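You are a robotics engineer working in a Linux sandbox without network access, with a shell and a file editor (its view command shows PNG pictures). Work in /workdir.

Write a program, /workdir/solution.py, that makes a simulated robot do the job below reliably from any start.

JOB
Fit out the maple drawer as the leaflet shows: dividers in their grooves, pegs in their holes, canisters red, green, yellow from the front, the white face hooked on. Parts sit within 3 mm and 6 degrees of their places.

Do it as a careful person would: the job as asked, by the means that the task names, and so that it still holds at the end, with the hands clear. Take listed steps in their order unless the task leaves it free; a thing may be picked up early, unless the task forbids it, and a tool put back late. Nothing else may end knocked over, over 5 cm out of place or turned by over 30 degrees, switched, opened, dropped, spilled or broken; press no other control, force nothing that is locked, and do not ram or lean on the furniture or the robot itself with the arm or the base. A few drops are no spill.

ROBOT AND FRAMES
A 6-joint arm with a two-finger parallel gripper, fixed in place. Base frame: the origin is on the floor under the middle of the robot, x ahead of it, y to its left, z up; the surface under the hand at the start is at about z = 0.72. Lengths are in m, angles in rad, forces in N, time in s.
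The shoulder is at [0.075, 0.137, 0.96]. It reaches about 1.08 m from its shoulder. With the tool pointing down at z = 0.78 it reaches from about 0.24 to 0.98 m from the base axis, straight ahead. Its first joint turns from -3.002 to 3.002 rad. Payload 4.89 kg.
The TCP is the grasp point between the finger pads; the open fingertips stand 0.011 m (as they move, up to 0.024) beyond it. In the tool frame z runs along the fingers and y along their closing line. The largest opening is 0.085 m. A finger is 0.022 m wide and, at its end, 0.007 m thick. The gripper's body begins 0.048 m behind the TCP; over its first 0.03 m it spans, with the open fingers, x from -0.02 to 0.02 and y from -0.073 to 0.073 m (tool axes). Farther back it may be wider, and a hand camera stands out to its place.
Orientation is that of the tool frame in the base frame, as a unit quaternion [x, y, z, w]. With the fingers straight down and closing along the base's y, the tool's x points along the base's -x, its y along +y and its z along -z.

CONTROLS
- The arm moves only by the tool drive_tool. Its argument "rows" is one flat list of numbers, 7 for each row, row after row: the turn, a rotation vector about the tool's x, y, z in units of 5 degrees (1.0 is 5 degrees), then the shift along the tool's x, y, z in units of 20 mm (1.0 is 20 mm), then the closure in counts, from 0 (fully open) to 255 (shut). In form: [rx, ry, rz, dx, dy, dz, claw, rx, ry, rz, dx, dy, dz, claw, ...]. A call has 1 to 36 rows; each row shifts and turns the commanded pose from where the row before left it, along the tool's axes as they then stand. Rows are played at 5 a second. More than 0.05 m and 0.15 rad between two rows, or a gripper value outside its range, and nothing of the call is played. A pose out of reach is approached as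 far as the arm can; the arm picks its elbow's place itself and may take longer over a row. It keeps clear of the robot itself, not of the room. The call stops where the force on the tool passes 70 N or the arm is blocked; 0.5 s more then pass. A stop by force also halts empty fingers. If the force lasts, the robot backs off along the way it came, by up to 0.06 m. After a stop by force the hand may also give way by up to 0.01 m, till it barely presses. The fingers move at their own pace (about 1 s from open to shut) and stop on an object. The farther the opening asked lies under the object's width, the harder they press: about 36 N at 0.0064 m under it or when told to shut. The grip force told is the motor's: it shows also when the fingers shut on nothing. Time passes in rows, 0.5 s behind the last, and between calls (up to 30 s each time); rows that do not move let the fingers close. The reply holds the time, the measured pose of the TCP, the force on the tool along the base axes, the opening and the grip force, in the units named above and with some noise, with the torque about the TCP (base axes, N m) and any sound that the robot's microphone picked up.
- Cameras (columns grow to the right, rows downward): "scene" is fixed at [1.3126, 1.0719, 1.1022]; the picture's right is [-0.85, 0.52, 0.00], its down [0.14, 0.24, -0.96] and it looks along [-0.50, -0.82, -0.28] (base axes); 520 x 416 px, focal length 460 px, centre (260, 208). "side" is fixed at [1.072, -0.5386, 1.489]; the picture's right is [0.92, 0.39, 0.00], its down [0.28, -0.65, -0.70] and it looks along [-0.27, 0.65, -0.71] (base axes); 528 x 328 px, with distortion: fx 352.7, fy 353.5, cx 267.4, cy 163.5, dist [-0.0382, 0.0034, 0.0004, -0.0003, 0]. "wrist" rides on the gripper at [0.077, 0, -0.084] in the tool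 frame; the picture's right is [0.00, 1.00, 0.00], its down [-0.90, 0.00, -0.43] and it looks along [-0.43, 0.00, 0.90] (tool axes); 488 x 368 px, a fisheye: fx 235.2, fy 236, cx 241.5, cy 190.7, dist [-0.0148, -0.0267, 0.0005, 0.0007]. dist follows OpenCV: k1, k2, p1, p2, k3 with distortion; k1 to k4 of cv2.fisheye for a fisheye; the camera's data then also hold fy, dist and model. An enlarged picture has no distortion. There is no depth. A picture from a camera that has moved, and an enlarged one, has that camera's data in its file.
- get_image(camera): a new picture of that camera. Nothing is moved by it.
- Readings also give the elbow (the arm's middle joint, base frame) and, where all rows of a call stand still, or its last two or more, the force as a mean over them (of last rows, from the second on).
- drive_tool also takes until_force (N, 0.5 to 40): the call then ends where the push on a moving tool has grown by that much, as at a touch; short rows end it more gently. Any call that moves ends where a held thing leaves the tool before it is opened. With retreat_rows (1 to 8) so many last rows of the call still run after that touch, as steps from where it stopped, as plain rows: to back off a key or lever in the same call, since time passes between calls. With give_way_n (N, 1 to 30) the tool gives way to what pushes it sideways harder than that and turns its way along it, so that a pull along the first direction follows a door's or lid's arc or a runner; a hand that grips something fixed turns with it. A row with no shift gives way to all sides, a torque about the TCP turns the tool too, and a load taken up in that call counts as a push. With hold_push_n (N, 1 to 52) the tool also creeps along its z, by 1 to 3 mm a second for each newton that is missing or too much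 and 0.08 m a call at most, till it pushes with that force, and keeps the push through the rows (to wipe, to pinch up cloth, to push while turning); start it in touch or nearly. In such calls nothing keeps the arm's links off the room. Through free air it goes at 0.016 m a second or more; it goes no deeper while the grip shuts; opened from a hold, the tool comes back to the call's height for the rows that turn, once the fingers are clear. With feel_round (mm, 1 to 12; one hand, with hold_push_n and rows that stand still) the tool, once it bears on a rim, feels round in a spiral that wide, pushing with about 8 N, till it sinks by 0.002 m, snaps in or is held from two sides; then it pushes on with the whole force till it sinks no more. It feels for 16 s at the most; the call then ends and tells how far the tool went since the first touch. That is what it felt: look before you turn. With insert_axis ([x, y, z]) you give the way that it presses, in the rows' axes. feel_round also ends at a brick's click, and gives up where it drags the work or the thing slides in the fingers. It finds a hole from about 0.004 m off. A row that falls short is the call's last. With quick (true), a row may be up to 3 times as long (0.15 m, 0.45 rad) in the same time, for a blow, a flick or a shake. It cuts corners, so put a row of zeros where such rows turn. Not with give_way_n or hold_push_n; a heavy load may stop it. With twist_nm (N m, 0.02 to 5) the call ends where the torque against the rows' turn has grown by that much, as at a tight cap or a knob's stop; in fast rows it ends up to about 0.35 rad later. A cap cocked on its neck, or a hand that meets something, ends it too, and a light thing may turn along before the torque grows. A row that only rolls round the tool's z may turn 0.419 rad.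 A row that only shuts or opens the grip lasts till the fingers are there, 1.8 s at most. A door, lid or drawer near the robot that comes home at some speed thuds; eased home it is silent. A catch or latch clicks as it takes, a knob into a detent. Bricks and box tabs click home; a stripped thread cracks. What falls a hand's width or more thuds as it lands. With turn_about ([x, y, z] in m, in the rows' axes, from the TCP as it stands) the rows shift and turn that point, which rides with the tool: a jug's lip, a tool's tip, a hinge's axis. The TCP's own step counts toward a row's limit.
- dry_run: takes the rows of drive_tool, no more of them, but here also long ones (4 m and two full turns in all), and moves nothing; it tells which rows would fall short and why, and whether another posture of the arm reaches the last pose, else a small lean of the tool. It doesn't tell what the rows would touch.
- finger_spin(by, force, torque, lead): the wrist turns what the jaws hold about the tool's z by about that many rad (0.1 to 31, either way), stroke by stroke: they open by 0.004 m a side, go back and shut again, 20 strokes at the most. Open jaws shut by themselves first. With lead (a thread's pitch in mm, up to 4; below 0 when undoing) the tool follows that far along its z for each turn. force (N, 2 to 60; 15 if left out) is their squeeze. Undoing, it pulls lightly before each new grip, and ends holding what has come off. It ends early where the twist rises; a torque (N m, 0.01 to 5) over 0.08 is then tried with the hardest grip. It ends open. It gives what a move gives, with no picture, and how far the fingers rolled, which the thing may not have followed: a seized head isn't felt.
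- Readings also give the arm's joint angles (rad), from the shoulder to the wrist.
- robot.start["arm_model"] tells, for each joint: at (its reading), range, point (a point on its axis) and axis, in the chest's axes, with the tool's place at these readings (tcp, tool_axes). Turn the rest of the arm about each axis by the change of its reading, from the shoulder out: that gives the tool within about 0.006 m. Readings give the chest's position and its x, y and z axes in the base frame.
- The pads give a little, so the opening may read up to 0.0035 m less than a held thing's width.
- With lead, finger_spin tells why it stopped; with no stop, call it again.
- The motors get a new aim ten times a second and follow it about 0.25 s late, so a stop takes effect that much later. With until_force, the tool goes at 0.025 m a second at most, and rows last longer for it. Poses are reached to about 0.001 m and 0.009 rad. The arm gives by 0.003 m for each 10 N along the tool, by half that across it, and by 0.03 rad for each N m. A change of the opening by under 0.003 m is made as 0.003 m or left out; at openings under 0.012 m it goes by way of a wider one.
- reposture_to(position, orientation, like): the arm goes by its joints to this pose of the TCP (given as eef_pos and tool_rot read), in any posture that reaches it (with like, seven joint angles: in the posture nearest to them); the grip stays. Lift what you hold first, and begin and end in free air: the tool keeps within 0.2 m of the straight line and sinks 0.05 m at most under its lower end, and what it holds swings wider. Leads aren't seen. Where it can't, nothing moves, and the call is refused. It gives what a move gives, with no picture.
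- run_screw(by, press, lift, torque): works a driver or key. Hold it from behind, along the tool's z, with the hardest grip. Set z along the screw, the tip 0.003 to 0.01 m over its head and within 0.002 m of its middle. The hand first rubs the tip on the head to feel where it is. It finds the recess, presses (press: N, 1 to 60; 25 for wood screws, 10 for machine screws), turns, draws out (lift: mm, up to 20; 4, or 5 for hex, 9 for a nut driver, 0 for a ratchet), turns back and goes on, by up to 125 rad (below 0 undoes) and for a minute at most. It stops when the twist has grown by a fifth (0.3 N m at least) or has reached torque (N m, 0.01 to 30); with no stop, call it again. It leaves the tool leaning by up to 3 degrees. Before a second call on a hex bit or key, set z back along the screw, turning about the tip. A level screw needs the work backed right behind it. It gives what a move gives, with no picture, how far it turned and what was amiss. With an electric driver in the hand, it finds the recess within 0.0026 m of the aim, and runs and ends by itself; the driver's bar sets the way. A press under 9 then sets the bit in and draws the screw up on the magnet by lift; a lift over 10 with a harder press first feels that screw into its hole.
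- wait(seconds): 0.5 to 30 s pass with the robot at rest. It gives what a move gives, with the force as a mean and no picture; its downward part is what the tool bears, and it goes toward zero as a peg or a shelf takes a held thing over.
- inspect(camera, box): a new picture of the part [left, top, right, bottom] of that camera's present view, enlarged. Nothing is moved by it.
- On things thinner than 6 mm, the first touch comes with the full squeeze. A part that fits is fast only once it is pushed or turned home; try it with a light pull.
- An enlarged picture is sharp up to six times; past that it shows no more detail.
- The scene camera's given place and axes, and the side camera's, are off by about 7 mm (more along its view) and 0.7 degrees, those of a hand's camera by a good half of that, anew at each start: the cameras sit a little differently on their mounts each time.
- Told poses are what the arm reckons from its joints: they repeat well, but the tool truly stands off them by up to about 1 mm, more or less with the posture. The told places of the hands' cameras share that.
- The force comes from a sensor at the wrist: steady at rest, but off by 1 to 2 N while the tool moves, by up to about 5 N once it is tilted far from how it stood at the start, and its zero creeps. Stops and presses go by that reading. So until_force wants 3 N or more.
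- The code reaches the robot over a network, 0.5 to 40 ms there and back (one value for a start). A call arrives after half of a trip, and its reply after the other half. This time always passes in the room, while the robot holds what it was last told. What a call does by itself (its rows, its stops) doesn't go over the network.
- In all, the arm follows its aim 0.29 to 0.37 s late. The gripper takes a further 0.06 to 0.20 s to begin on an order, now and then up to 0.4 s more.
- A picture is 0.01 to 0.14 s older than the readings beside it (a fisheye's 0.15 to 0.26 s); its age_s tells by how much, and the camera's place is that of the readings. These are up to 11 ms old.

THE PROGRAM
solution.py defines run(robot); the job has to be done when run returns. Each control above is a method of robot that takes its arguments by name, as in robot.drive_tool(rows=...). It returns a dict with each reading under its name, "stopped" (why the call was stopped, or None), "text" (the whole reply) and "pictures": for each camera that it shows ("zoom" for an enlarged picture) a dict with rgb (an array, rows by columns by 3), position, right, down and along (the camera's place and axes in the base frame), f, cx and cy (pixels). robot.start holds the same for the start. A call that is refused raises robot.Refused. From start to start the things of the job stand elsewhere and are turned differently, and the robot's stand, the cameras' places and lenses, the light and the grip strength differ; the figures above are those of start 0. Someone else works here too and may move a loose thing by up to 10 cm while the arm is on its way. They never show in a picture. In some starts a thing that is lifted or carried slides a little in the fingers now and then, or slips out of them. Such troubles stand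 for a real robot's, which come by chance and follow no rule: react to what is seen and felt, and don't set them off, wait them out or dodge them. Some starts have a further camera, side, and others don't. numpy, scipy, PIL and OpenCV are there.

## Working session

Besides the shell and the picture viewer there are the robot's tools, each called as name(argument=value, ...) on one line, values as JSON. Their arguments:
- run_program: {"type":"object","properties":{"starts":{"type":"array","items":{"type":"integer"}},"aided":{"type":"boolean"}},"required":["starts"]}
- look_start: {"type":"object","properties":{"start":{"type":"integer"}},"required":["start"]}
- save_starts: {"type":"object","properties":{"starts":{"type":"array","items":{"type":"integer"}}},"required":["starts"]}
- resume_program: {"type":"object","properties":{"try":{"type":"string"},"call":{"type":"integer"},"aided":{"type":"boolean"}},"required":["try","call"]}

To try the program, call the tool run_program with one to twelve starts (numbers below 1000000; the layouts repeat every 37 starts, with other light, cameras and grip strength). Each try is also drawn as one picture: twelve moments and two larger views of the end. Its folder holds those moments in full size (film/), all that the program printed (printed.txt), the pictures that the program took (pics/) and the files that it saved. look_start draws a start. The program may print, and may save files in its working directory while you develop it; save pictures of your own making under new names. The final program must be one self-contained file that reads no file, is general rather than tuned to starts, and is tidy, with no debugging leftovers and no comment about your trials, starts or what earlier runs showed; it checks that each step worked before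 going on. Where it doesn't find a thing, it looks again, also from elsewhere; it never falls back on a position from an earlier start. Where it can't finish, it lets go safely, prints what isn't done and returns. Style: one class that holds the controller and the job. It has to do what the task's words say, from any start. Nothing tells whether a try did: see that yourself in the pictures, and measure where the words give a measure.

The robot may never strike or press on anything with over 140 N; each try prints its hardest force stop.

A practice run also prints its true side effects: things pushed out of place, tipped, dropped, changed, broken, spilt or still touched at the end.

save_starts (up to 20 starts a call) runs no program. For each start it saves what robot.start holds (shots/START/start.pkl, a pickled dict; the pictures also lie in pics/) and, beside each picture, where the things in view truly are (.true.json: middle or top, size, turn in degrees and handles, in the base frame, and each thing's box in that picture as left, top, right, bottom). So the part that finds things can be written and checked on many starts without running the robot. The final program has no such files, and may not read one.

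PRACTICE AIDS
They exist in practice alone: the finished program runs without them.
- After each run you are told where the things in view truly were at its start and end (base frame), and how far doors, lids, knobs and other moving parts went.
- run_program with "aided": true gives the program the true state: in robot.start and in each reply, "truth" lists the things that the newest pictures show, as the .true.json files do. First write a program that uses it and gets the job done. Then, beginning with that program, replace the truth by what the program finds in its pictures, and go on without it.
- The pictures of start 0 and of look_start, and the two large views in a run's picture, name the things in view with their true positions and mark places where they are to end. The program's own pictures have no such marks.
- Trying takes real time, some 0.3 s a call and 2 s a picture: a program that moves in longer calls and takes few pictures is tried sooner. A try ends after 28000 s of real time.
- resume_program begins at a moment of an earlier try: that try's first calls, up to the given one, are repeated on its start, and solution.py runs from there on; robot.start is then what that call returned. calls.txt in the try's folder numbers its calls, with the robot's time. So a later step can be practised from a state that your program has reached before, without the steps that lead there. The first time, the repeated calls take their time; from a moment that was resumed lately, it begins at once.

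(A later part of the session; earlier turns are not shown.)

run_program(starts=[32,36,62,72,74,75,76,77,78,79,80,81])

```text
start 32: the program ran to its end; ended at 446 s after 302 calls; force stops 0; side effects: none; picture: runs/030_start32/film.png
truly, at the start (base frame, m): long notched divider middle [0.823, -0.048, 0.748], turned 82.0 degrees; long plain divider middle [0.828, -0.009, 0.748], turned 82.0 degrees; long plain divider middle [0.817, -0.088, 0.748], turned 82.0 degrees; short notched divider middle [0.807, -0.167, 0.748], turned 82.0 degrees; short notched divider middle [0.812, -0.127, 0.748], turned 82.0 degrees; walnut cup peg middle [0.676, -0.181, 0.759], turned 91.0 degrees; walnut cup peg middle [0.628, -0.182, 0.759], turned 91.0 degrees; walnut cup peg middle [0.675, -0.127, 0.759], turned 91.0 degrees; walnut cup peg middle [0.627, -0.127, 0.759], turned 91.0 degrees; walnut cup peg middle [0.674, -0.072, 0.759], turned 91.0 degrees; walnut cup peg middle [0.626, -0.072, 0.759], turned 91.0 degrees; red canister middle [0.768, 0.598, 0.754], turned -1.0 degrees; green canister middle [0.64, 0.609, 0.754], turned -131.0 degrees; yellow canister middle [0.861, 0.628, 0.754], turned 130.0 degrees; white drawer face middle [0.746, 0.474, 0.771], turned 168.0 degrees; leaflet middle [0.465, 0.144, 0.853], turned 84.0 degrees
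truly, at the end (base frame, m): long notched divider middle [0.765, 0.137, 0.75], turned 90.0 degrees; long plain divider middle [0.765, 0.203, 0.75], turned 90.0 degrees; long plain divider middle [0.766, 0.266, 0.75], turned 90.0 degrees; short notched divider middle [0.8, 0.137, 0.75], turned -180.0 degrees; short notched divider middle [0.732, 0.137, 0.75], turned 180.0 degrees; walnut cup peg middle [0.703, 0.354, 0.763], turned 121.0 degrees; walnut cup peg middle [0.765, 0.299, 0.763], turned 120.0 degrees; walnut cup peg middle [0.704, 0.299, 0.763], turned 120.0 degrees; walnut cup peg middle [0.827, 0.353, 0.763], turned 121.0 degrees; walnut cup peg middle [0.765, 0.353, 0.763], turned 120.0 degrees; walnut cup peg middle [0.827, 0.299, 0.763], turned 120.0 degrees; red canister middle [0.83, 0.235, 0.762], turned -90.0 degrees; green canister middle [0.765, 0.235, 0.762], turned -90.0 degrees; yellow canister middle [0.699, 0.235, 0.762], turned -90.0 degrees; white drawer face middle [0.891, 0.23, 0.768], turned 90.0 degrees; maple drawer box middle [0.765, 0.23, 0.759], turned 90.0 degrees
The drawer is fitted out.

END t446 real 669 done xxxxxxxxxxxxxxx

start 36: the program ran to its end; ended at 550 s after 339 calls; force stops 0; side effects: none; picture: runs/030_start36/film.png
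truly, at the start (base frame, m): long notched divider middle [0.894, -0.064, 0.748], turned 65.0 degrees; long plain divider middle [0.91, -0.028, 0.748], turned 65.0 degrees; long plain divider middle [0.877, -0.101, 0.748], turned 65.0 degrees; short notched divider middle [0.844, -0.173, 0.748], turned 65.0 degrees; short notched divider middle [0.86, -0.137, 0.748], turned 65.0 degrees; walnut cup peg middle [0.658, -0.114, 0.759], turned 83.0 degrees; walnut cup peg middle [0.61, -0.108, 0.759], turned 83.0 degrees; walnut cup peg middle [0.665, -0.059, 0.759], turned 83.0 degrees; walnut cup peg middle [0.617, -0.053, 0.759], turned 83.0 degrees; walnut cup peg middle [0.672, -0.005, 0.759], turned 83.0 degrees; walnut cup peg middle [0.624, 0.001, 0.759], turned 83.0 degrees; red canister middle [0.812, 0.622, 0.754], turned 94.0 degrees; green canister middle [0.702, 0.606, 0.754], turned 112.0 degrees; yellow canister middle [0.917, 0.615, 0.754], turned 68.0 degrees; white drawer face middle [0.815, 0.483, 0.771], turned 175.0 degrees; leaflet middle [0.471, 0.218, 0.853], turned 91.0 degrees
truly, at the end (base frame, m): long notched divider middle [0.816, 0.137, 0.75], turned 90.0 degrees; long plain divider middle [0.816, 0.203, 0.75], turned 90.0 degrees; long plain divider middle [0.816, 0.266, 0.75], turned 90.0 degrees; short notched divider middle [0.85, 0.138, 0.75], turned -180.0 degrees; short notched divider middle [0.782, 0.137, 0.75], turned -180.0 degrees; walnut cup peg middle [0.754, 0.353, 0.763], turned 90.0 degrees; walnut cup peg middle [0.816, 0.298, 0.763], turned 90.0 degrees; walnut cup peg middle [0.754, 0.299, 0.763], turned 90.0 degrees; walnut cup peg middle [0.878, 0.353, 0.763], turned 90.0 degrees; walnut cup peg middle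 [0.816, 0.353, 0.763], turned 90.0 degrees; walnut cup peg middle [0.878, 0.3, 0.763], turned 90.0 degrees; red canister middle [0.882, 0.235, 0.762], turned 90.0 degrees; green canister middle [0.816, 0.235, 0.762], turned 90.0 degrees; yellow canister middle [0.751, 0.234, 0.762], turned 90.0 degrees; white drawer face middle [0.941, 0.23, 0.768], turned 90.0 degrees
The drawer is fitted out.

END t550 real 808 done xxxxxxxxxxxxxxx

start 62: the program ran to its end; ended at 506 s after 329 calls; force stops 0; side effects: none; picture: runs/030_start62/film.png
truly, at the start (base frame, m): long notched divider middle [0.819, -0.186, 0.748], turned 91.0 degrees; long plain divider middle [0.818, -0.146, 0.748], turned 91.0 degrees; long plain divider middle [0.82, -0.226, 0.748], turned 91.0 degrees; short notched divider middle [0.822, -0.306, 0.748], turned 91.0 degrees; short notched divider middle [0.821, -0.266, 0.748], turned 91.0 degrees; walnut cup peg middle [0.57, -0.266, 0.759], turned 66.0 degrees; walnut cup peg middle [0.526, -0.247, 0.759], turned 66.0 degrees; walnut cup peg middle [0.592, -0.216, 0.759], turned 66.0 degrees; walnut cup peg middle [0.548, -0.197, 0.759], turned 66.0 degrees; walnut cup peg middle [0.614, -0.166, 0.759], turned 66.0 degrees; walnut cup peg middle [0.57, -0.146, 0.759], turned 66.0 degrees; red canister middle [0.769, 0.487, 0.754], turned 80.0 degrees; green canister middle [0.577, 0.493, 0.754], turned -10.0 degrees; yellow canister middle [0.91, 0.501, 0.754], turned 72.0 degrees; white drawer face middle [0.735, 0.39, 0.771], turned -180.0 degrees; peg block middle [0.57, -0.206, 0.728], turned 66.0 degrees
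truly, at the end (base frame, m): long notched divider middle [0.766, 0.038, 0.75], turned 90.0 degrees; long plain divider middle [0.766, 0.103, 0.75], turned 90.0 degrees; long plain divider middle [0.766, 0.167, 0.75], turned 90.0 degrees; short notched divider middle [0.8, 0.038, 0.75], turned -180.0 degrees; short notched divider middle [0.732, 0.038, 0.75], turned 180.0 degrees; walnut cup peg middle [0.704, 0.254, 0.763], turned 91.0 degrees; walnut cup peg middle [0.766, 0.199, 0.763], turned 91.0 degrees; walnut cup peg middle [0.704, 0.199, 0.763], turned 100.0 degrees; walnut cup peg middle [0.828, 0.254, 0.763], turned 91.0 degrees; walnut cup peg middle [0.765, 0.253, 0.763], turned 90.0 degrees; walnut cup peg middle [0.828, 0.199, 0.763], turned 100.0 degrees; red canister middle [0.832, 0.136, 0.762], turned 90.0 degrees; green canister middle [0.767, 0.136, 0.762], turned -90.0 degrees; yellow canister middle [0.701, 0.136, 0.762], turned 90.0 degrees; white drawer face middle [0.891, 0.13, 0.768], turned 90.0 degrees; maple drawer box middle [0.765, 0.13, 0.759], turned 90.0 degrees
peg 1: the peg 1 slipped out of the fingers
The drawer is fitted out.

END t506 real 797 done xxxxxxxxxxxxxxx

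start 72: the program ran to its end; ended at 1430 s after 746 calls; force stops 0; side effects: none; picture: runs/030_start72/film.png
truly, at the start (base frame, m): long notched divider middle [0.798, -0.201, 0.748], turned 79.0 degrees; long plain divider middle [0.806, -0.161, 0.748], turned 79.0 degrees; long plain divider middle [0.791, -0.24, 0.748], turned 79.0 degrees; short notched divider middle [0.776, -0.319, 0.748], turned 79.0 degrees; short notched divider middle [0.784, -0.279, 0.748], turned 79.0 degrees; walnut cup peg middle [0.616, -0.29, 0.759], turned 85.0 degrees; walnut cup peg middle [0.568, -0.286, 0.759], turned 85.0 degrees; walnut cup peg middle [0.621, -0.235, 0.759], turned 85.0 degrees; walnut cup peg middle [0.573, -0.231, 0.759], turned 85.0 degrees; walnut cup peg middle [0.626, -0.181, 0.759], turned 85.0 degrees; walnut cup peg middle [0.578, -0.176, 0.759], turned 85.0 degrees; red canister middle [0.717, 0.446, 0.754], turned 103.0 degrees; green canister middle [0.551, 0.454, 0.754], turned -85.0 degrees; yellow canister middle [0.857, 0.458, 0.754], turned 95.0 degrees; white drawer face middle [0.678, 0.34, 0.771], turned 174.0 degrees; leaflet middle [0.421, 0.033, 0.853], turned 87.0 degrees
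truly, at the end (base frame, m): long notched divider middle [0.723, 0.049, 0.75], turned -88.0 degrees; long plain divider middle [0.725, -0.017, 0.75], turned 92.0 degrees; long plain divider middle [0.722, 0.112, 0.75], turned 92.0 degrees; short notched divider middle [0.774, -0.324, 0.748], turned 79.0 degrees; short notched divider middle [0.55, -0.018, 0.742], turned -178.0 degrees; walnut cup peg middle [0.616, -0.29, 0.759], turned 85.0 degrees; walnut cup peg middle [0.568, -0.286, 0.759], turned 85.0 degrees; walnut cup peg middle [0.621, -0.235, 0.759], turned 85.0 degrees; walnut cup peg middle [0.573, -0.231, 0.759], turned 85.0 degrees; walnut cup peg middle [0.626, -0.181, 0.759], turned 85.0 degrees; walnut cup peg middle [0.578, -0.176, 0.759], turned 85.0 degrees; red canister middle [0.717, 0.446, 0.754], turned 103.0 degrees; green canister middle [0.551, 0.454, 0.754], turned -85.0 degrees; yellow canister middle [0.857, 0.458, 0.754], turned 95.0 degrees; white drawer face middle [0.678, 0.34, 0.771], turned 174.0 degrees; leaflet middle [0.419, 0.033, 0.853], turned 87.0 degrees
back short divider: the back short divider did not go in
back short divider: the back short divider did not go in
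back short divider: the back short divider did not go in
back short divider: the back short divider did not go in
back short divider: the back short divider did not go in
Not done: back short divider, front short divider, peg 1, peg 2, peg 3, peg 4, peg 5, peg 6, red canister, gre
END t1430 real 2162 done xxx------------

start 74: the program ran to its end; ended at 577 s after 372 calls; force stops 0; side effects: none; picture: runs/030_start74/film.png
truly, at the start (base frame, m): long notched divider middle [0.879, -0.083, 0.748], turned 100.0 degrees; long plain divider middle [0.872, -0.043, 0.748], turned 100.0 degrees; long plain divider middle [0.886, -0.122, 0.748], turned 100.0 degrees; short notched divider middle [0.9, -0.201, 0.748], turned 100.0 degrees; short notched divider middle [0.893, -0.161, 0.748], turned 100.0 degrees; walnut cup peg middle [0.712, -0.188, 0.759], turned 81.0 degrees; walnut cup peg middle [0.665, -0.181, 0.759], turned 81.0 degrees; walnut cup peg middle [0.721, -0.134, 0.759], turned 81.0 degrees; walnut cup peg middle [0.673, -0.126, 0.759], turned 81.0 degrees; walnut cup peg middle [0.729, -0.08, 0.759], turned 81.0 degrees; walnut cup peg middle [0.682, -0.072, 0.759], turned 81.0 degrees; red canister middle [0.799, 0.6, 0.754], turned 86.0 degrees; green canister middle [0.691, 0.625, 0.754], turned 79.0 degrees; yellow canister middle [0.906, 0.64, 0.754], turned 80.0 degrees; white drawer face middle [0.73, 0.5, 0.771], turned 177.0 degrees; leaflet middle [0.501, 0.19, 0.853], turned 87.0 degrees
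truly, at the end (base frame, m): long notched divider middle [0.816, 0.138, 0.75], turned 90.0 degrees; long plain divider middle [0.816, 0.204, 0.75], turned 90.0 degrees; long plain divider middle [0.815, 0.266, 0.75], turned 90.0 degrees; short notched divider middle [0.85, 0.137, 0.75], turned 180.0 degrees; short notched divider middle [0.782, 0.138, 0.75], turned 180.0 degrees; walnut cup peg middle [0.754, 0.352, 0.763], turned 120.0 degrees; walnut cup peg middle [0.816, 0.299, 0.763], turned 120.0 degrees; walnut cup peg middle [0.754, 0.298, 0.763], turned 90.0 degrees; walnut cup peg middle [0.878, 0.353, 0.763], turned 90.0 degrees; walnut cup peg middle [0.816, 0.353, 0.763], turned 90.0 degrees; walnut cup peg middle [0.878, 0.299, 0.763], turned 90.0 degrees; red canister middle [0.882, 0.235, 0.762], turned 90.0 degrees; green canister middle [0.815, 0.235, 0.762], turned 90.0 degrees; yellow canister middle [0.751, 0.235, 0.762], turned 90.0 degrees; white drawer face middle [0.941, 0.23, 0.768], turned 90.0 degrees
first plain divider: the first plain divider slipped out of the fingers
The drawer is fitted out.

END t577 real 826 done xxxxxxxxxxxxxxx

start 75: the program ran to its end; ended at 527 s after 337 calls; force stops 0; side effects: none; picture: runs/030_start75/film.png
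truly, at the start (base frame, m): long notched divider middle [0.855, -0.021, 0.748], turned 91.0 degrees; long plain divider middle [0.855, 0.019, 0.748], turned 91.0 degrees; long plain divider middle [0.856, -0.061, 0.748], turned 91.0 degrees; short notched divider middle [0.858, -0.141, 0.748], turned 91.0 degrees; short notched divider middle [0.857, -0.101, 0.748], turned 91.0 degrees; walnut cup peg middle [0.696, -0.185, 0.759], turned 89.0 degrees; walnut cup peg middle [0.648, -0.184, 0.759], turned 89.0 degrees; walnut cup peg middle [0.696, -0.13, 0.759], turned 89.0 degrees; walnut cup peg middle [0.648, -0.129, 0.759], turned 89.0 degrees; walnut cup peg middle [0.697, -0.075, 0.759], turned 89.0 degrees; walnut cup peg middle [0.649, -0.074, 0.759], turned 89.0 degrees; red canister middle [0.769, 0.641, 0.754], turned 71.0 degrees; green canister middle [0.639, 0.637, 0.754], turned 85.0 degrees; yellow canister middle [0.915, 0.622, 0.754], turned 3.0 degrees; white drawer face middle [0.75, 0.513, 0.771], turned 172.0 degrees; white tube bulb middle [0.645, -0.41, 0.775], turned 90.0 degrees
truly, at the end (base frame, m): long notched divider middle [0.765, 0.137, 0.75], turned 90.0 degrees; long plain divider middle [0.765, 0.204, 0.75], turned 90.0 degrees; long plain divider middle [0.765, 0.266, 0.75], turned 90.0 degrees; short notched divider middle [0.799, 0.137, 0.75], turned -180.0 degrees; short notched divider middle [0.731, 0.137, 0.75], turned -180.0 degrees; walnut cup peg middle [0.703, 0.353, 0.763], turned 121.0 degrees; walnut cup peg middle [0.766, 0.299, 0.763], turned 120.0 degrees; walnut cup peg middle [0.703, 0.299, 0.763], turned 120.0 degrees; walnut cup peg middle [0.827, 0.353, 0.763], turned 121.0 degrees; walnut cup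 peg middle [0.765, 0.353, 0.763], turned 121.0 degrees; walnut cup peg middle [0.827, 0.299, 0.763], turned 121.0 degrees; red canister middle [0.831, 0.235, 0.762], turned 90.0 degrees; green canister middle [0.766, 0.236, 0.762], turned 90.0 degrees; yellow canister middle [0.7, 0.236, 0.762], turned -90.0 degrees; white drawer face middle [0.891, 0.23, 0.767], turned 90.0 degrees
The drawer is fitted out.

END t527 real 768 done xxxxxxxxxxxxxxx

start 76: the program ran to its end; ended at 476 s after 315 calls; force stops 0; side effects: none; picture: runs/030_start76/film.png
truly, at the start (base frame, m): long notched divider middle [0.906, -0.167, 0.748], turned 101.0 degrees; long plain divider middle [0.898, -0.128, 0.748], turned 101.0 degrees; long plain divider middle [0.914, -0.206, 0.748], turned 101.0 degrees; short notched divider middle [0.93, -0.284, 0.748], turned 101.0 degrees; short notched divider middle [0.922, -0.245, 0.748], turned 101.0 degrees; walnut cup peg middle [0.744, -0.342, 0.759], turned 77.0 degrees; walnut cup peg middle [0.697, -0.332, 0.759], turned 77.0 degrees; walnut cup peg middle [0.756, -0.289, 0.759], turned 77.0 degrees; walnut cup peg middle [0.709, -0.278, 0.759], turned 77.0 degrees; walnut cup peg middle [0.768, -0.235, 0.759], turned 77.0 degrees; walnut cup peg middle [0.721, -0.225, 0.759], turned 77.0 degrees; red canister middle [0.874, 0.489, 0.754], turned 94.0 degrees; green canister middle [0.777, 0.444, 0.754], turned 111.0 degrees; yellow canister middle [0.964, 0.437, 0.754], turned 104.0 degrees; white drawer face middle [0.831, 0.328, 0.771], turned -173.0 degrees; leaflet middle [0.566, 0.035, 0.853], turned 92.0 degrees
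truly, at the end (base frame, m): long notched divider middle [0.866, -0.013, 0.75], turned 90.0 degrees; long plain divider middle [0.866, 0.054, 0.75], turned 90.0 degrees; long plain divider middle [0.866, 0.117, 0.75], turned 90.0 degrees; short notched divider middle [0.899, -0.012, 0.75], turned 180.0 degrees; short notched divider middle [0.832, -0.012, 0.75], turned 179.0 degrees; walnut cup peg middle [0.804, 0.204, 0.763], turned 122.0 degrees; walnut cup peg middle [0.865, 0.15, 0.763], turned 121.0 degrees; walnut cup peg middle [0.804, 0.15, 0.763], turned 121.0 degrees; walnut cup peg middle [0.927, 0.203, 0.763], turned 121.0 degrees; walnut cup peg middle [0.866, 0.203, 0.763], turned 120.0 degrees; walnut cup peg middle [0.928, 0.149, 0.763], turned 121.0 degrees; red canister middle [0.932, 0.086, 0.762], turned 90.0 degrees; green canister middle [0.866, 0.086, 0.762], turned 90.0 degrees; yellow canister middle [0.801, 0.086, 0.762], turned 90.0 degrees; white drawer face middle [0.991, 0.079, 0.768], turned 90.0 degrees; maple drawer box middle [0.865, 0.08, 0.759], turned 90.0 degrees
The drawer is fitted out.

END t476 real 729 done xxxxxxxxxxxxxxx

start 77: the program ran to its end; ended at 322 s after 157 calls; force stops 0; side effects: none; picture: runs/030_start77/film.png
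truly, at the start (base frame, m): long notched divider middle [0.93, -0.176, 0.748], turned 96.0 degrees; long plain divider middle [0.926, -0.136, 0.748], turned 96.0 degrees; long plain divider middle [0.934, -0.216, 0.748], turned 96.0 degrees; short notched divider middle [0.943, -0.295, 0.748], turned 96.0 degrees; short notched divider middle [0.939, -0.255, 0.748], turned 96.0 degrees; walnut cup peg middle [0.701, -0.285, 0.759], turned 70.0 degrees; walnut cup peg middle [0.656, -0.269, 0.759], turned 70.0 degrees; walnut cup peg middle [0.72, -0.234, 0.759], turned 70.0 degrees; walnut cup peg middle [0.675, -0.217, 0.759], turned 70.0 degrees; walnut cup peg middle [0.739, -0.182, 0.759], turned 70.0 degrees; walnut cup peg middle [0.694, -0.165, 0.759], turned 70.0 degrees; red canister middle [0.867, 0.468, 0.754], turned 79.0 degrees; green canister middle [0.69, 0.49, 0.754], turned 107.0 degrees; yellow canister middle [0.997, 0.457, 0.754], turned -92.0 degrees; white drawer face middle [0.848, 0.315, 0.771], turned 173.0 degrees; leaflet middle [0.523, 0.167, 0.853], turned 87.0 degrees
truly, at the end (base frame, m): long notched divider middle [0.866, -0.012, 0.75], turned 90.0 degrees; long plain divider middle [0.865, 0.053, 0.75], turned 90.0 degrees; long plain divider middle [0.89, -0.105, 0.736], turned -40.0 degrees; short notched divider middle [0.944, -0.298, 0.748], turned 97.0 degrees; short notched divider middle [0.939, -0.259, 0.748], turned 97.0 degrees; walnut cup peg middle [0.701, -0.285, 0.759], turned 70.0 degrees; walnut cup peg middle [0.656, -0.269, 0.759], turned 70.0 degrees; walnut cup peg middle [0.72, -0.234, 0.759], turned 70.0 degrees; walnut cup peg middle [0.675, -0.217, 0.759], turned 70.0 degrees; walnut cup peg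 middle [0.739, -0.182, 0.759], turned 70.0 degrees; walnut cup peg middle [0.694, -0.165, 0.759], turned 70.0 degrees; red canister middle [0.867, 0.468, 0.754], turned 79.0 degrees; green canister middle [0.69, 0.49, 0.754], turned 107.0 degrees; yellow canister middle [0.997, 0.457, 0.754], turned -92.0 degrees; white drawer face middle [0.848, 0.315, 0.771], turned 173.0 degrees; divider rack middle [0.935, -0.219, 0.73], turned 97.0 degrees
second plain divider: there is no clear way for the arm
second plain divider: there is no clear way for the arm
second plain divider: there is no clear way for the arm
second plain divider: there is no clear way for the arm
second plain divider: there is no clear way for the arm
Not done: second plain divider, back short divider, front short divider, peg 1, peg 2, peg 3, peg 4, peg 5, pe
END t322 real 530 done xx-------------

start 78: the program ran to its end; ended at 549 s after 355 calls; force stops 0; side effects: none; picture: runs/030_start78/film.png
truly, at the start (base frame, m): long notched divider middle [0.807, -0.09, 0.748], turned 79.0 degrees; long plain divider middle [0.815, -0.051, 0.748], turned 79.0 degrees; long plain divider middle [0.8, -0.13, 0.748], turned 79.0 degrees; short notched divider middle [0.785, -0.208, 0.748], turned 79.0 degrees; short notched divider middle [0.792, -0.169, 0.748], turned 79.0 degrees; walnut cup peg middle [0.643, -0.165, 0.759], turned 117.0 degrees; walnut cup peg middle [0.6, -0.187, 0.759], turned 117.0 degrees; walnut cup peg middle [0.618, -0.116, 0.759], turned 117.0 degrees; walnut cup peg middle [0.575, -0.138, 0.759], turned 117.0 degrees; walnut cup peg middle [0.593, -0.067, 0.759], turned 117.0 degrees; walnut cup peg middle [0.55, -0.089, 0.759], turned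 117.0 degrees; red canister middle [0.767, 0.571, 0.754], turned 123.0 degrees; green canister middle [0.626, 0.599, 0.754], turned 101.0 degrees; yellow canister middle [0.898, 0.594, 0.754], turned 94.0 degrees; white drawer face middle [0.75, 0.457, 0.771], turned -170.0 degrees; leaflet middle [0.431, 0.24, 0.853], turned 86.0 degrees
truly, at the end (base frame, m): long notched divider middle [0.766, 0.087, 0.75], turned 90.0 degrees; long plain divider middle [0.766, 0.154, 0.75], turned 90.0 degrees; long plain divider middle [0.766, 0.216, 0.75], turned 90.0 degrees; short notched divider middle [0.8, 0.087, 0.75], turned 180.0 degrees; short notched divider middle [0.732, 0.087, 0.75], turned 179.0 degrees; walnut cup peg middle [0.703, 0.303, 0.763], turned 150.0 degrees; walnut cup peg middle [0.765, 0.249, 0.763], turned 148.0 degrees; walnut cup peg middle [0.704, 0.249, 0.763], turned 147.0 degrees; walnut cup peg middle [0.827, 0.303, 0.763], turned 148.0 degrees; walnut cup peg middle [0.765, 0.302, 0.763], turned 120.0 degrees; walnut cup peg middle [0.827, 0.249, 0.763], turned 143.0 degrees; red canister middle [0.832, 0.186, 0.762], turned 90.0 degrees; green canister middle [0.766, 0.185, 0.762], turned 90.0 degrees; yellow canister middle [0.699, 0.186, 0.762], turned 90.0 degrees; white drawer face middle [0.891, 0.18, 0.767], turned 90.0 degrees; maple drawer box middle [0.765, 0.18, 0.759], turned 90.0 degrees
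peg 1: the peg 1 slipped out of the fingers
The drawer is fitted out.

END t549 real 844 done xxxxxxxxxxxxxxx

start 79: the program ran to its end; ended at 810 s after 483 calls; force stops 1, the hardest at 70 N; side effects: none; picture: runs/030_start79/film.png
truly, at the start (base frame, m): long notched divider middle [0.818, -0.219, 0.748], turned 106.0 degrees; long plain divider middle [0.807, -0.18, 0.748], turned 106.0 degrees; long plain divider middle [0.829, -0.257, 0.748], turned 106.0 degrees; short notched divider middle [0.851, -0.334, 0.748], turned 106.0 degrees; short notched divider middle [0.84, -0.296, 0.748], turned 106.0 degrees; walnut cup peg middle [0.669, -0.301, 0.759], turned 96.0 degrees; walnut cup peg middle [0.622, -0.306, 0.759], turned 96.0 degrees; walnut cup peg middle [0.664, -0.246, 0.759], turned 96.0 degrees; walnut cup peg middle [0.616, -0.251, 0.759], turned 96.0 degrees; walnut cup peg middle [0.659, -0.192, 0.759], turned 96.0 degrees; walnut cup peg middle [0.611, -0.196, 0.759], turned 96.0 degrees; red canister middle [0.768, 0.434, 0.754], turned 88.0 degrees; green canister middle [0.637, 0.474, 0.754], turned 150.0 degrees; yellow canister middle [0.897, 0.454, 0.754], turned 151.0 degrees; white drawer face middle [0.728, 0.343, 0.771], turned 174.0 degrees; leaflet middle [0.453, 0.016, 0.853], turned 84.0 degrees
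truly, at the end (base frame, m): long notched divider middle [0.753, -0.012, 0.75], turned 88.0 degrees; long plain divider middle [0.756, 0.053, 0.75], turned 88.0 degrees; long plain divider middle [0.758, 0.117, 0.75], turned 88.0 degrees; short notched divider middle [0.787, -0.014, 0.75], turned -2.0 degrees; short notched divider middle [0.72, -0.011, 0.75], turned 177.0 degrees; walnut cup peg middle [0.7, 0.205, 0.763], turned 119.0 degrees; walnut cup peg middle [0.759, 0.149, 0.763], turned 119.0 degrees; walnut cup peg middle [0.697, 0.152, 0.763], turned 118.0 degrees; walnut cup peg middle [0.823, 0.2, 0.763], turned 119.0 degrees; walnut cup peg middle [0.761, 0.203, 0.763], turned 119.0 degrees; walnut cup peg middle [0.821, 0.146, 0.763], turned 121.0 degrees; red canister middle [0.823, 0.083, 0.762], turned 88.0 degrees; green canister middle [0.757, 0.086, 0.762], turned 88.0 degrees; yellow canister middle [0.691, 0.088, 0.762], turned 88.0 degrees; white drawer face middle [0.882, 0.076, 0.768], turned 88.0 degrees; maple drawer box middle [0.756, 0.08, 0.759], turned 88.0 degrees
front short divider: the drawer had to be looked for again
front short divider: the front short divider did not go in
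yellow canister: the yellow canister slipped out of the fingers
The drawer is fitted out.

END t810 real 1164 done xxxxxxxxxxxxxxx

start 80: the program ran to its end; ended at 479 s after 311 calls; force stops 0; side effects: none; picture: runs/030_start80/film.png
truly, at the start (base frame, m): long notched divider middle [0.863, -0.187, 0.748], turned 82.0 degrees; long plain divider middle [0.868, -0.147, 0.748], turned 82.0 degrees; long plain divider middle [0.857, -0.226, 0.748], turned 82.0 degrees; short notched divider middle [0.847, -0.306, 0.748], turned 82.0 degrees; short notched divider middle [0.852, -0.266, 0.748], turned 82.0 degrees; walnut cup peg middle [0.705, -0.246, 0.759], turned 92.0 degrees; walnut cup peg middle [0.657, -0.248, 0.759], turned 92.0 degrees; walnut cup peg middle [0.703, -0.191, 0.759], turned 92.0 degrees; walnut cup peg middle [0.655, -0.193, 0.759], turned 92.0 degrees; walnut cup peg middle [0.701, -0.136, 0.759], turned 92.0 degrees; walnut cup peg middle [0.653, -0.138, 0.759], turned 92.0 degrees; red canister middle [0.821, 0.475, 0.754], turned 113.0 degrees; green canister middle [0.642, 0.423, 0.754], turned -41.0 degrees; yellow canister middle [0.963, 0.402, 0.754], turned 68.0 degrees; white drawer face middle [0.78, 0.309, 0.771], turned 179.0 degrees; leaflet middle [0.476, 0.045, 0.853], turned 88.0 degrees
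truly, at the end (base frame, m): long notched divider middle [0.815, -0.013, 0.75], turned 90.0 degrees; long plain divider middle [0.815, 0.053, 0.75], turned 90.0 degrees; long plain divider middle [0.815, 0.117, 0.75], turned 90.0 degrees; short notched divider middle [0.849, -0.013, 0.75], turned 180.0 degrees; short notched divider middle [0.781, -0.013, 0.75], turned 180.0 degrees; walnut cup peg middle [0.754, 0.203, 0.763], turned 120.0 degrees; walnut cup peg middle [0.816, 0.149, 0.763], turned 120.0 degrees; walnut cup peg middle [0.753, 0.149, 0.763], turned 121.0 degrees; walnut cup peg middle [0.877, 0.203, 0.763], turned 120.0 degrees; walnut cup peg middle [0.815, 0.203, 0.763], turned 121.0 degrees; walnut cup peg middle [0.877, 0.149, 0.763], turned 121.0 degrees; red canister middle [0.881, 0.086, 0.762], turned 90.0 degrees; green canister middle [0.815, 0.086, 0.762], turned -90.0 degrees; yellow canister middle [0.75, 0.085, 0.762], turned 90.0 degrees; white drawer face middle [0.941, 0.079, 0.767], turned 90.0 degrees; maple drawer box middle [0.815, 0.08, 0.759], turned 90.0 degrees
The drawer is fitted out.

END t479 real 727 done xxxxxxxxxxxxxxx

start 81: the program ran to its end; ended at 459 s after 304 calls; force stops 0; side effects: none; picture: runs/030_start81/film.png
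truly, at the start (base frame, m): long notched divider middle [0.764, -0.145, 0.748], turned 69.0 degrees; long plain divider middle [0.778, -0.108, 0.748], turned 69.0 degrees; long plain divider middle [0.749, -0.183, 0.748], turned 69.0 degrees; short notched divider middle [0.721, -0.257, 0.748], turned 69.0 degrees; short notched divider middle [0.735, -0.22, 0.748], turned 69.0 degrees; walnut cup peg middle [0.572, -0.222, 0.759], turned 86.0 degrees; walnut cup peg middle [0.524, -0.219, 0.759], turned 86.0 degrees; walnut cup peg middle [0.576, -0.167, 0.759], turned 86.0 degrees; walnut cup peg middle [0.528, -0.164, 0.759], turned 86.0 degrees; walnut cup peg middle [0.58, -0.112, 0.759], turned 86.0 degrees; walnut cup peg middle [0.533, -0.109, 0.759], turned 86.0 degrees; red canister middle [0.713, 0.539, 0.754], turned 71.0 degrees; green canister middle [0.474, 0.507, 0.754], turned -66.0 degrees; yellow canister middle [0.826, 0.514, 0.754], turned 76.0 degrees; white drawer face middle [0.723, 0.376, 0.771], turned -167.0 degrees; leaflet middle [0.374, 0.034, 0.853], turned 88.0 degrees
truly, at the end (base frame, m): long notched divider middle [0.715, 0.038, 0.75], turned 90.0 degrees; long plain divider middle [0.715, 0.104, 0.75], turned 90.0 degrees; long plain divider middle [0.715, 0.166, 0.75], turned 90.0 degrees; short notched divider middle [0.749, 0.038, 0.75], turned 180.0 degrees; short notched divider middle [0.681, 0.039, 0.75], turned 180.0 degrees; walnut cup peg middle [0.653, 0.253, 0.763], turned 120.0 degrees; walnut cup peg middle [0.715, 0.199, 0.763], turned 120.0 degrees; walnut cup peg middle [0.653, 0.199, 0.763], turned 120.0 degrees; walnut cup peg middle [0.777, 0.253, 0.763], turned 122.0 degrees; walnut cup peg middle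 [0.715, 0.253, 0.763], turned 120.0 degrees; walnut cup peg middle [0.777, 0.198, 0.763], turned 120.0 degrees; red canister middle [0.781, 0.135, 0.762], turned 90.0 degrees; green canister middle [0.715, 0.135, 0.762], turned -90.0 degrees; yellow canister middle [0.65, 0.135, 0.762], turned 90.0 degrees; white drawer face middle [0.841, 0.13, 0.768], turned 90.0 degrees; maple drawer box middle [0.715, 0.13, 0.759], turned 90.0 degrees
The drawer is fitted out.

END t459 real 683 done xxxxxxxxxxxxxxx
```

```bash
cd /workdir && cat dl.sh; grep -vE '^    (fit|scan)' runs/030_start72/dev.txt | cut -c1-190 | sed -n 14,150p
```

```text
#!/bin/bash
# dl.sh RUN [pattern] : drop summary; only parts with trouble
python3 - "$@" <<'P'
import sys,re
txt=open(f'runs/{sys.argv[1]}/dev.txt').read(); print('==',sys.argv[1])
for blk in re.split(r'(?m)^(?=> fit_part)',txt)[1:]:
    if len(sys.argv)>2 and not re.search(sys.argv[2],blk.split('\n')[0]): continue
    L=[]
    for l in blk.split('\n'):
        if re.match(r'> fit_part|  hunt|  CHECK|  took|  not taken|  dragged|  left|  = None|[A-Za-z]',l) and not re.match('TRUTH|Traceback|STATE|solution.py',l):
            l=re.sub(r'(\.\d)\d',r'\1',l) if not l.startswith('  hunt') else re.sub(r'\[(\d+),.*?\] \[([-\d.]+).*',r'\1:\2',l)
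            l=re.sub(r'\.0\b','',l); l=re.sub(r' +',' ',l); l=re.sub(r'\| [a-z ]+ err','| err',l); l=re.sub(r'CHECK .*? (True|False|None)',r'\1',l)
            if l.startswith(' hunt') and L and L[-1].startswith(' hunt'): L[-1]+=l[5:]
            elif not L or L[-1]!=l: L.append(l)
    if len(L)>2: print('\n'.join(l[:130] for l in L[:int(sys.argv[3]) if len(sys.argv)>3 else 16]), '...' if len(L)>16 else '')
P
  #17 t29.4 7r [ 758.4 -271.3 1016.9] F [0.26, 0.76, -0.22] T [-0.13, -0.11, -0.02] w85.1 
  drawer (716.01 80.46 720.34|-0.18 -0.01 0.03) lens (0.63 2.14 3.64|0.26 0.03 0.23) leaflet (421.33 36.45 720.30|-2.90 0.00 0.00) mount (76.30 0.00 -84.30|90.06 0.04 -25.59)
> take long notched divider t29
  #19 t31.9 8r [ 798.1 -200.4  812.7] F [0.3, 0.71, -0.6] T [-0.13, -0.08, -0.02] w20.4 
> check_place long notched divider t32
  = 1.1011893308383003 q0.95 (0.07 0.00 -0.09|0.01 -0.02 -0.00)
  #21 t33.1 2r [ 799.2 -201.8  796.9] F [-0.7, 0.4, 0.0] T [-0.08, -0.11, -0.01] w20.4 
  #22 t35.2 7r until_force=5 [ 799.  -201.9  766.6] F [0.0, -0.5, -0.1] T [0.04, -0.02, 0.0] w20.4 
  #23 t36.4 1r [ 799.  -201.8  766.5] F [0.07, -0.41, -0.14] T [0.03, 0.01, 0.01] w8.1 
  #24 t37.9 4r [ 799.2 -201.7  801.3] F [-0.51, 0.77, -1.02] T [-0.13, -0.05, -0.05] w8.1 
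  took cost 0 open 20 slant 0 grip (0.00 0.00 41.00|0.00 0.00 0.00) rest False
> put_in long notched divider t38
> level long notched divider t38
  #25 t39.4 7r [ 733.8 -102.9  855.2] F [0.0, 0.0, -0.4] T [-0.01, -0.01, -0.04] w0.0 stopped in row 5: the held thing left the tool; the commanded pose is 
long notched divider: the long notched divider slipped out of the fingers
> locate long notched divider t39
STATE 25
> find_strayed long notched divider t39
  #26 t40.6 3r [ 733.7 -102.7  889.8] F [-0.3, 0.82, -0.15] T [-0.17, 0.01, -0.05] w0.0 
  #27 t43.3 10r [ 742.9 -184.6  954.7] F [-0.83, 2.26, -0.52] T [-0.35, -0.11, -0.11] w85.1 
  #29 t46.6 13r [ 829.1 -178.4  947.5] F [-0.07, 0.63, 0.53] T [-0.06, 0.03, 0.0] w85.1 
  #31 t48.7 7r [ 729.5 -137.3  955.2] F [-1.32, 0.01, -0.54] T [-0.09, -0.23, -0.01] w85.1 
  #33 t52.0 13r [ 771.5 -112.9  954.6] F [0.33, -1.22, -0.65] T [0.21, 0.05, -0.04] w85.1 
  hunt [28, 30, 32, 34] [0.34, 0.34, 0.34, 0.3] (771.64 -171.89 741.13|169.24 0.39 23.83) 4s
> study long notched divider t52
  #35 t60.8 22r [ 762.  -178.1  924. ] F [-0.56, 2.11, 0.14] T [-0.39, -0.03, -0.09] w85.1 
  #37 t64.1 13r [ 833.7 -188.2  911.7] F [-0.42, 0.84, -0.08] T [-0.09, -0.07, -0.02] w85.1 
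  #39 t66.0 6r [ 756.4 -156.   924.3] F [-0.54, 0.35, -0.01] T [-0.14, -0.08, -0.03] w85.1 
  #41 t69.1 12r [ 775.9 -144.1  924.7] F [-0.08, -0.18, -1.01] T [-0.04, -0.05, -0.03] w85.1 
  hunt [36, 38, 40, 42] [0.5, 0.5, 0.5, 0.5] (770.04 -178.86 741.29|169.21 0.14 33.51) 4s
  flip q0.79 (770.04 -178.85 741.29|169.21 0.14 33.51)
> take long notched divider t69
  #43 t76.4 14r [ 773.8 -161.8  836.1] F [-0.03, 0.38, -0.69] T [-0.12, 0.0, -0.03] w43.1 
> check_place long notched divider t76
  = 0.39521237818735494 q0.81 (-0.01 0.01 -0.02|-0.00 0.00 0.00)
  #45 t77.6 2r [ 772.7 -164.   821.1] F [-0.2, 0.0, -0.7] T [-0.01, -0.03, 0.0] w43.1 
  #46 t79.6 7r until_force=5 [ 772.2 -166.9  790.4] F [0.2, 0.6, 0.0] T [-0.1, 0.01, -0.03] w43.1 
  #47 t85.3 1r [ 772.2 -166.7  791.2] F [0.51, 2.17, 1.53] T [-0.11, 0.08, -0.06] w16.0 
  #48 t86.7 4r [ 772.  -166.9  825. ] F [-0.96, -0.39, -1.97] T [0.04, -0.11, -0.03] w16.0 
  took cost 36 open 43 slant 6 grip (0.00 -16.90 48.29|0.00 0.00 28.00) rest False
> put_in long notched divider t87
> level long notched divider t87
  #49 t89.0 8r [ 715.4 -104.2  867.5] F [-1.3, 3.11, -0.51] T [-0.37, -0.11, -0.08] w16.0 
  #51 t89.9 1r [ 715.9 -101.2  861.8] F [-0.7, 2.2, -1.8] T [-0.23, -0.1, -0.08] w16.0 
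  #52 t93.4 14r hold_push_n=13 [716.4 -92.9 848.4] F [-2.51, -0.61, 10.52] T [-0.18, -0.21, -0.02] w16.0 
  #53 t94.6 3r [716.3 -90.6 861.9] F [-1.42, 2.57, -1.1] T [-0.29, -0.18, -0.16] w16.0 
  grasp (-0.01 -16.70 50.70|0.00 -0.36 28.00) drawer (716.32 80.46 720.34|-0.16 -0.01 0.03) True held (716.19 -73.69 811.27|0.06 0.11 0.24)
long notched divider: the long notched divider did not go in
> set_down long notched divider t95
  #54 t98.1 13r [ 445.3 -349.6  790.9] F [-0.87, 2.63, -1.6] T [-0.46, -0.12, -0.18] w16.0 
  #55 t100.0 8r until_force=4 [ 445.6 -349.9  778.7] F [-1.4, 3.6, -1.6] T [-0.45, -0.19, -0.22] w16.0 stopped in row 7: the force on the tool changed by as much as was aske
> let_go long notched divider t100
  #56 t101.5 1r [ 445.6 -350.   778.8] F [-1.48, 3.34, -1.08] T [-0.43, -0.23, -0.22] w44.8 
  #57 t102.9 4r [ 438.5 -369.4  817.7] F [-1.85, 3.32, -0.51] T [-0.36, -0.22, -0.23] w44.8 
  left (451.40 -333.85 720.00|-19.94 0.00 0.00)
> take long notched divider t103
  #58 t104.8 6r [ 451.5 -333.3  807.3] F [-1.09, -0.15, -0.66] T [-0.02, -0.15, -0.04] w19.9 
> check_place long notched divider t105
  = None q0.15 (-0.63 -2.75 -0.01|-1.74 -0.00 0.00)
  not taken cost 2 open 20 slant 0 grip (0.00 0.00 41.00|0.00 0.00 0.00) rest False
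> locate long notched divider t105
STATE 59
> find_strayed long notched divider t105
  #60 t106.5 4r [ 452.1 -333.2  889.9] F [-1.13, 1.41, -0.24] T [-0.15, -0.1, -0.04] w19.9 
  #61 t108.9 9r [ 415.5 -350.9  955.4] F [-1.23, 1.33, -1.13] T [-0.18, -0.19, -0.09] w84.8 
  #63 t112.2 13r [ 494.5 -386.1  947. ] F [-0.75, 1.76, 0.06] T [-0.25, -0.12, -0.02] w84.8 
  #65 t114.3 7r [ 426.  -303.1  955. ] F [-1.13, -0.11, -0.93] T [0.0, -0.2, 0.03] w84.8 
  #67 t117.6 13r [ 474.1 -301.8  954.4] F [-0.55, -0.14, -0.64] T [-0.03, -0.12, -0.01] w84.8 
  hunt [62, 64, 66, 68] [0.35, 0.31, 0.31, 0.3] (443.36 -362.24 731.04|168.89 1.30 100.79) 4s
> study long notched divider t118
  #69 t126.3 22r [ 430.  -348.4  889.5] F [-0.85, 1.93, -0.9] T [-0.32, -0.13, -0.09] w84.8 
  #71 t129.7 13r [ 487.8 -391.1  876.7] F [-0.6, 2.18, -0.53] T [-0.27, -0.1, 0.01] w84.8 
  #73 t131.5 6r [ 435.6 -326.6  889.3] F [-0.85, 0.12, -0.65] T [-0.02, -0.09, 0.0] w84.8 
  #75 t134.8 13r [ 458.7 -325.3  889.3] F [-0.35, -0.31, -1.23] T [-0.02, -0.05, -0.04] w84.8 
  hunt [70, 72, 74, 76] [0.27, 0.27, 0.25, 0.25] (479.42 -373.76 730.26|165.91 -1.28 90.24) 4s
  flip q0.18 (490.39 -329.84 730.37|-14.26 1.35 89.65)
  #77 t145.8 30r [704.2  42.2 954.8] F [-0.97, 2.51, -0.93] T [-0.28, -0.14, -0.07] w84.8 
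  #79 t149.1 13r [784.3  76.3 947.1] F [-0.72, 1.02, -0.16] T [-0.08, -0.09, 0.0] w84.8 
  #81 t151.2 7r [676.4  81.9 954.4] F [-1.35, 1.03, -0.75] T [-0.22, -0.19, -0.09] w84.8 
  #83 t154.3 12r [708.6 119.5 955.2] F [-0.96, -0.05, -1.31] T [-0.08, -0.22, 0.01] w84.8 
  hunt [78, 80, 82, 84] [0.0, 0.0, -0.0, -0.0] (451.40 -333.85 720.00|-19.94 0.00 0.00) 3s
  #85 t162.2 20r [ 773.1 -231.9  954.8] F [-1.39, 1.78, -0.61] T [-0.23, -0.26, -0.1] w84.8 
  #87 t165.5 13r [ 839.8 -224.6  953.8] F [-1.16, 1.57, 0.31] T [-0.17, -0.17, -0.02] w84.8 
  #89 t167.4 6r [ 763.4 -184.8  955.3] F [-1.06, 0.88, -0.76] T [-0.22, -0.2, -0.06] w84.8 
  #91 t170.7 13r [ 806.2 -162.3  954.6] F [-0.61, -0.27, -1.21] T [-0.04, -0.13, -0.01] w84.8 
  hunt [86, 88, 90, 92] [0.26, 0.2, 0.2, 0.19] (501.59 -312.76 735.18|-25.39 2.29 67.19) 4s
> study long notched divider t171
  #93 t179.1 20r [ 476.1 -340.8  906.7] F [-1.23, 1.5, -0.86] T [-0.24, -0.12, -0.09] w84.8 
  #95 t182.4 13r [ 537.1 -379.7  894.3] F [-0.92, 1.66, -0.33] T [-0.2, -0.11, -0.03] w84.8 
  #97 t184.4 7r [ 480.  -317.5  906.1] F [-0.75, -0.58, 0.25] T [0.1, -0.1, 0.01] w84.8 
  #99 t187.8 13r [ 503.1 -315.3  906.1] F [-0.42, -0.46, -0.91] T [0.05, -0.05, -0.04] w84.8 
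  hunt [94, 96, 98, 100] [1.13, 1.12, 1.09, 0.84] (479.78 -360.93 735.33|158.11 -0.08 105.96) 4s
  flip q0.69 (479.78 -360.94 735.33|-21.89 0.09 -105.97)
> take long notched divider t188
  #101 t196.2 16r [ 495.  -323.1  794.1] F [0.19, -0.46, -0.63] T [0.01, 0.04, -0.05] w58.8 
> check_place long notched divider t196
  = 0.4264837161860741 q0.78 (-0.00 0.09 -0.01|-0.01 -0.00 -0.00)
  #103 t197.4 2r [ 493.3 -327.   780.4] F [0.6, -0.1, -0.4] T [-0.02, 0.05, -0.06] w58.5 
  #104 t199.4 7r until_force=5 [ 490.2 -334.9  751.6] F [0.3, -0.3, -0.7] T [0.0, 0.01, -0.02] w58.8 
  #105 t201.3 1r [ 490.2 -334.8  751.9] F [0.31, -0.05, -0.25] T [0.0, 0.0, -0.02] w44.8 
  #106 t202.8 4r [ 490.  -334.8  786.1] F [0.26, -0.37, -1.16] T [0.04, 0.07, -0.06] w44.8 
  took cost 34 open 59 slant 16 grip (0.00 23.20 22.50|-180.00 0.00 90.00) rest (0.00 22.50 82.00|0.00 0.00 90.00)
> set_down long notched divider t203
  #107 t209.4 27r [714.8 -75.  845. ] F [-0.78, 1.29, -0.43] T [-0.15, -0.13, -0.02] w44.8 
  #108 t211.7 8r until_force=4 [715.2 -75.3 825.7] F [-1.3, 0.4, 1.9] T [-0.02, 0.02, 0.01] w44.8 stopped in row 8: the force on the tool changed by as much as was aske
> let_go long notched divider t212
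  #109 t213.0 1r [715.2 -75.3 825.6] F [-0.78, 0.86, 0.23] T [-0.16, -0.15, -0.01] w61.6 
  #110 t214.4 4r [714.7 -75.3 871.7] F [-1.22, 1.38, -0.21] T [-0.22, -0.16, -0.02] w61.6 
  left (715.93 -53.08 802.28|-0.16 -0.01 90.03)
> take long notched divider t214
  #111 t220.8 27r [ 716.1 -133.7  836.8] F [-1.14, 4.92, -0.37] T [-0.23, -0.12, -0.27] w42.3 
> check_place long notched divider t221
  = 0.7062275575745184 q0.97 (-0.02 -0.07 -0.10|0.03 -0.04 -0.01)
  #113 t222.0 2r [ 716.3 -123.   830.7] F [-1.5, 4.9, -0.2] T [-0.3, -0.13, -0.26] w42.3 
  #114 t223.8 6r until_force=5 [ 716.8 -100.6  818.3] F [-0.2, 5.2, -0.5] T [-0.3, -0.02, -0.1] w42.3 
  #115 t225.5 1r [ 716.1 -100.4  819.7] F [-0.58, 5.87, 1.79] T [0.04, -0.01, -0.32] w10.1 
  #116 t226.9 4r [ 716.4 -100.9  853.6] F [-0.83, 5.13, -1.27] T [-0.24, -0.06, -0.18] w8.1 
  took cost 56 open 43 slant 62 grip (0.00 16.90 48.29|0.00 0.00 -28.00) rest False
> put_in long notched divider t227
> level long notched divider t227
  #117 t229.8 11r [716.  -75.3 875.3] F [-0.34, 0.57, -1.15] T [-0.18, -0.1, -0.04] w8.1 
  #119 t230.7 1r [716.1 -75.1 868. ] F [-0.2, 1.1, -0.7] T [-0.17, -0.05, -0.03] w8.1 
  #120 t234.2 14r hold_push_n=13 [716.5 -75.2 855.4] F [-3.46, 1.42, 10.4] T [-0.09, -0.36, -0.02] w8.1 
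> grip_deeper long notched divider t234
  #121 t236.5 1r [716.4 -75.2 855.4] F [-1.02, 0.69, -0.28] T [-0.11, -0.17, -0.04] w14.0 
  #122 t237.7 3r [716.8 -75.3 837.5] F [-0.5, 0.3, -0.3] T [-0.06, -0.08, -0.03] w14.0 
  #123 t239.0 1r [716.8 -75.2 837.5] F [-0.51, 0.49, -0.27] T [-0.08, -0.09, -0.02] w8.1 
  #124 t240.2 3r [716.4 -75.2 857.2] F [-0.97, 1.14, -1.15] T [-0.17, -0.14, -0.06] w8.1 
  grasp (0.61 0.00 45.00|0.00 0.00 0.00) drawer (716.02 80.48 720.34|-0.18 -0.01 0.03) False held (715.88 -75.11 812.20|-0.11 -0.11 0.11)
> level long notched divider t240
  #125 t241.5 3r [715.7 -75.8 868.3] F [-0.95, 0.95, -1.22] T [-0.18, -0.14, -0.04] w8.1 
  #127 t242.4 1r [716.3 -75.2 861.1] F [-0.1, 1.2, -0.5] T [-0.19, -0.03, -0.03] w8.1 
  #128 t245.8 14r hold_push_n=13 [716.3 -75.8 837.5] F [-3.26, 2.12, 8.62] T [-0.2, -0.17, -0.02] w8.1 
  #129 t247.1 3r [716.3 -75.7 851.1] F [-0.26, 1.62, -0.92] T [-0.28, -0.03, -0.05] w8.1 
  grasp (0.61 0.00 39.73|0.00 -0.23 0.00) drawer (716.22 80.44 720.34|-0.15 -0.01 0.03) True held (715.61 -75.62 811.37|-0.11 0.11 0.11)
  #130 t249.0 6r [682.  -12.2 852.1] F [-0.57, 0.01, -0.64] T [0.03, -0.17, -0.04] w8.1 
> sight long notched divider t249
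```

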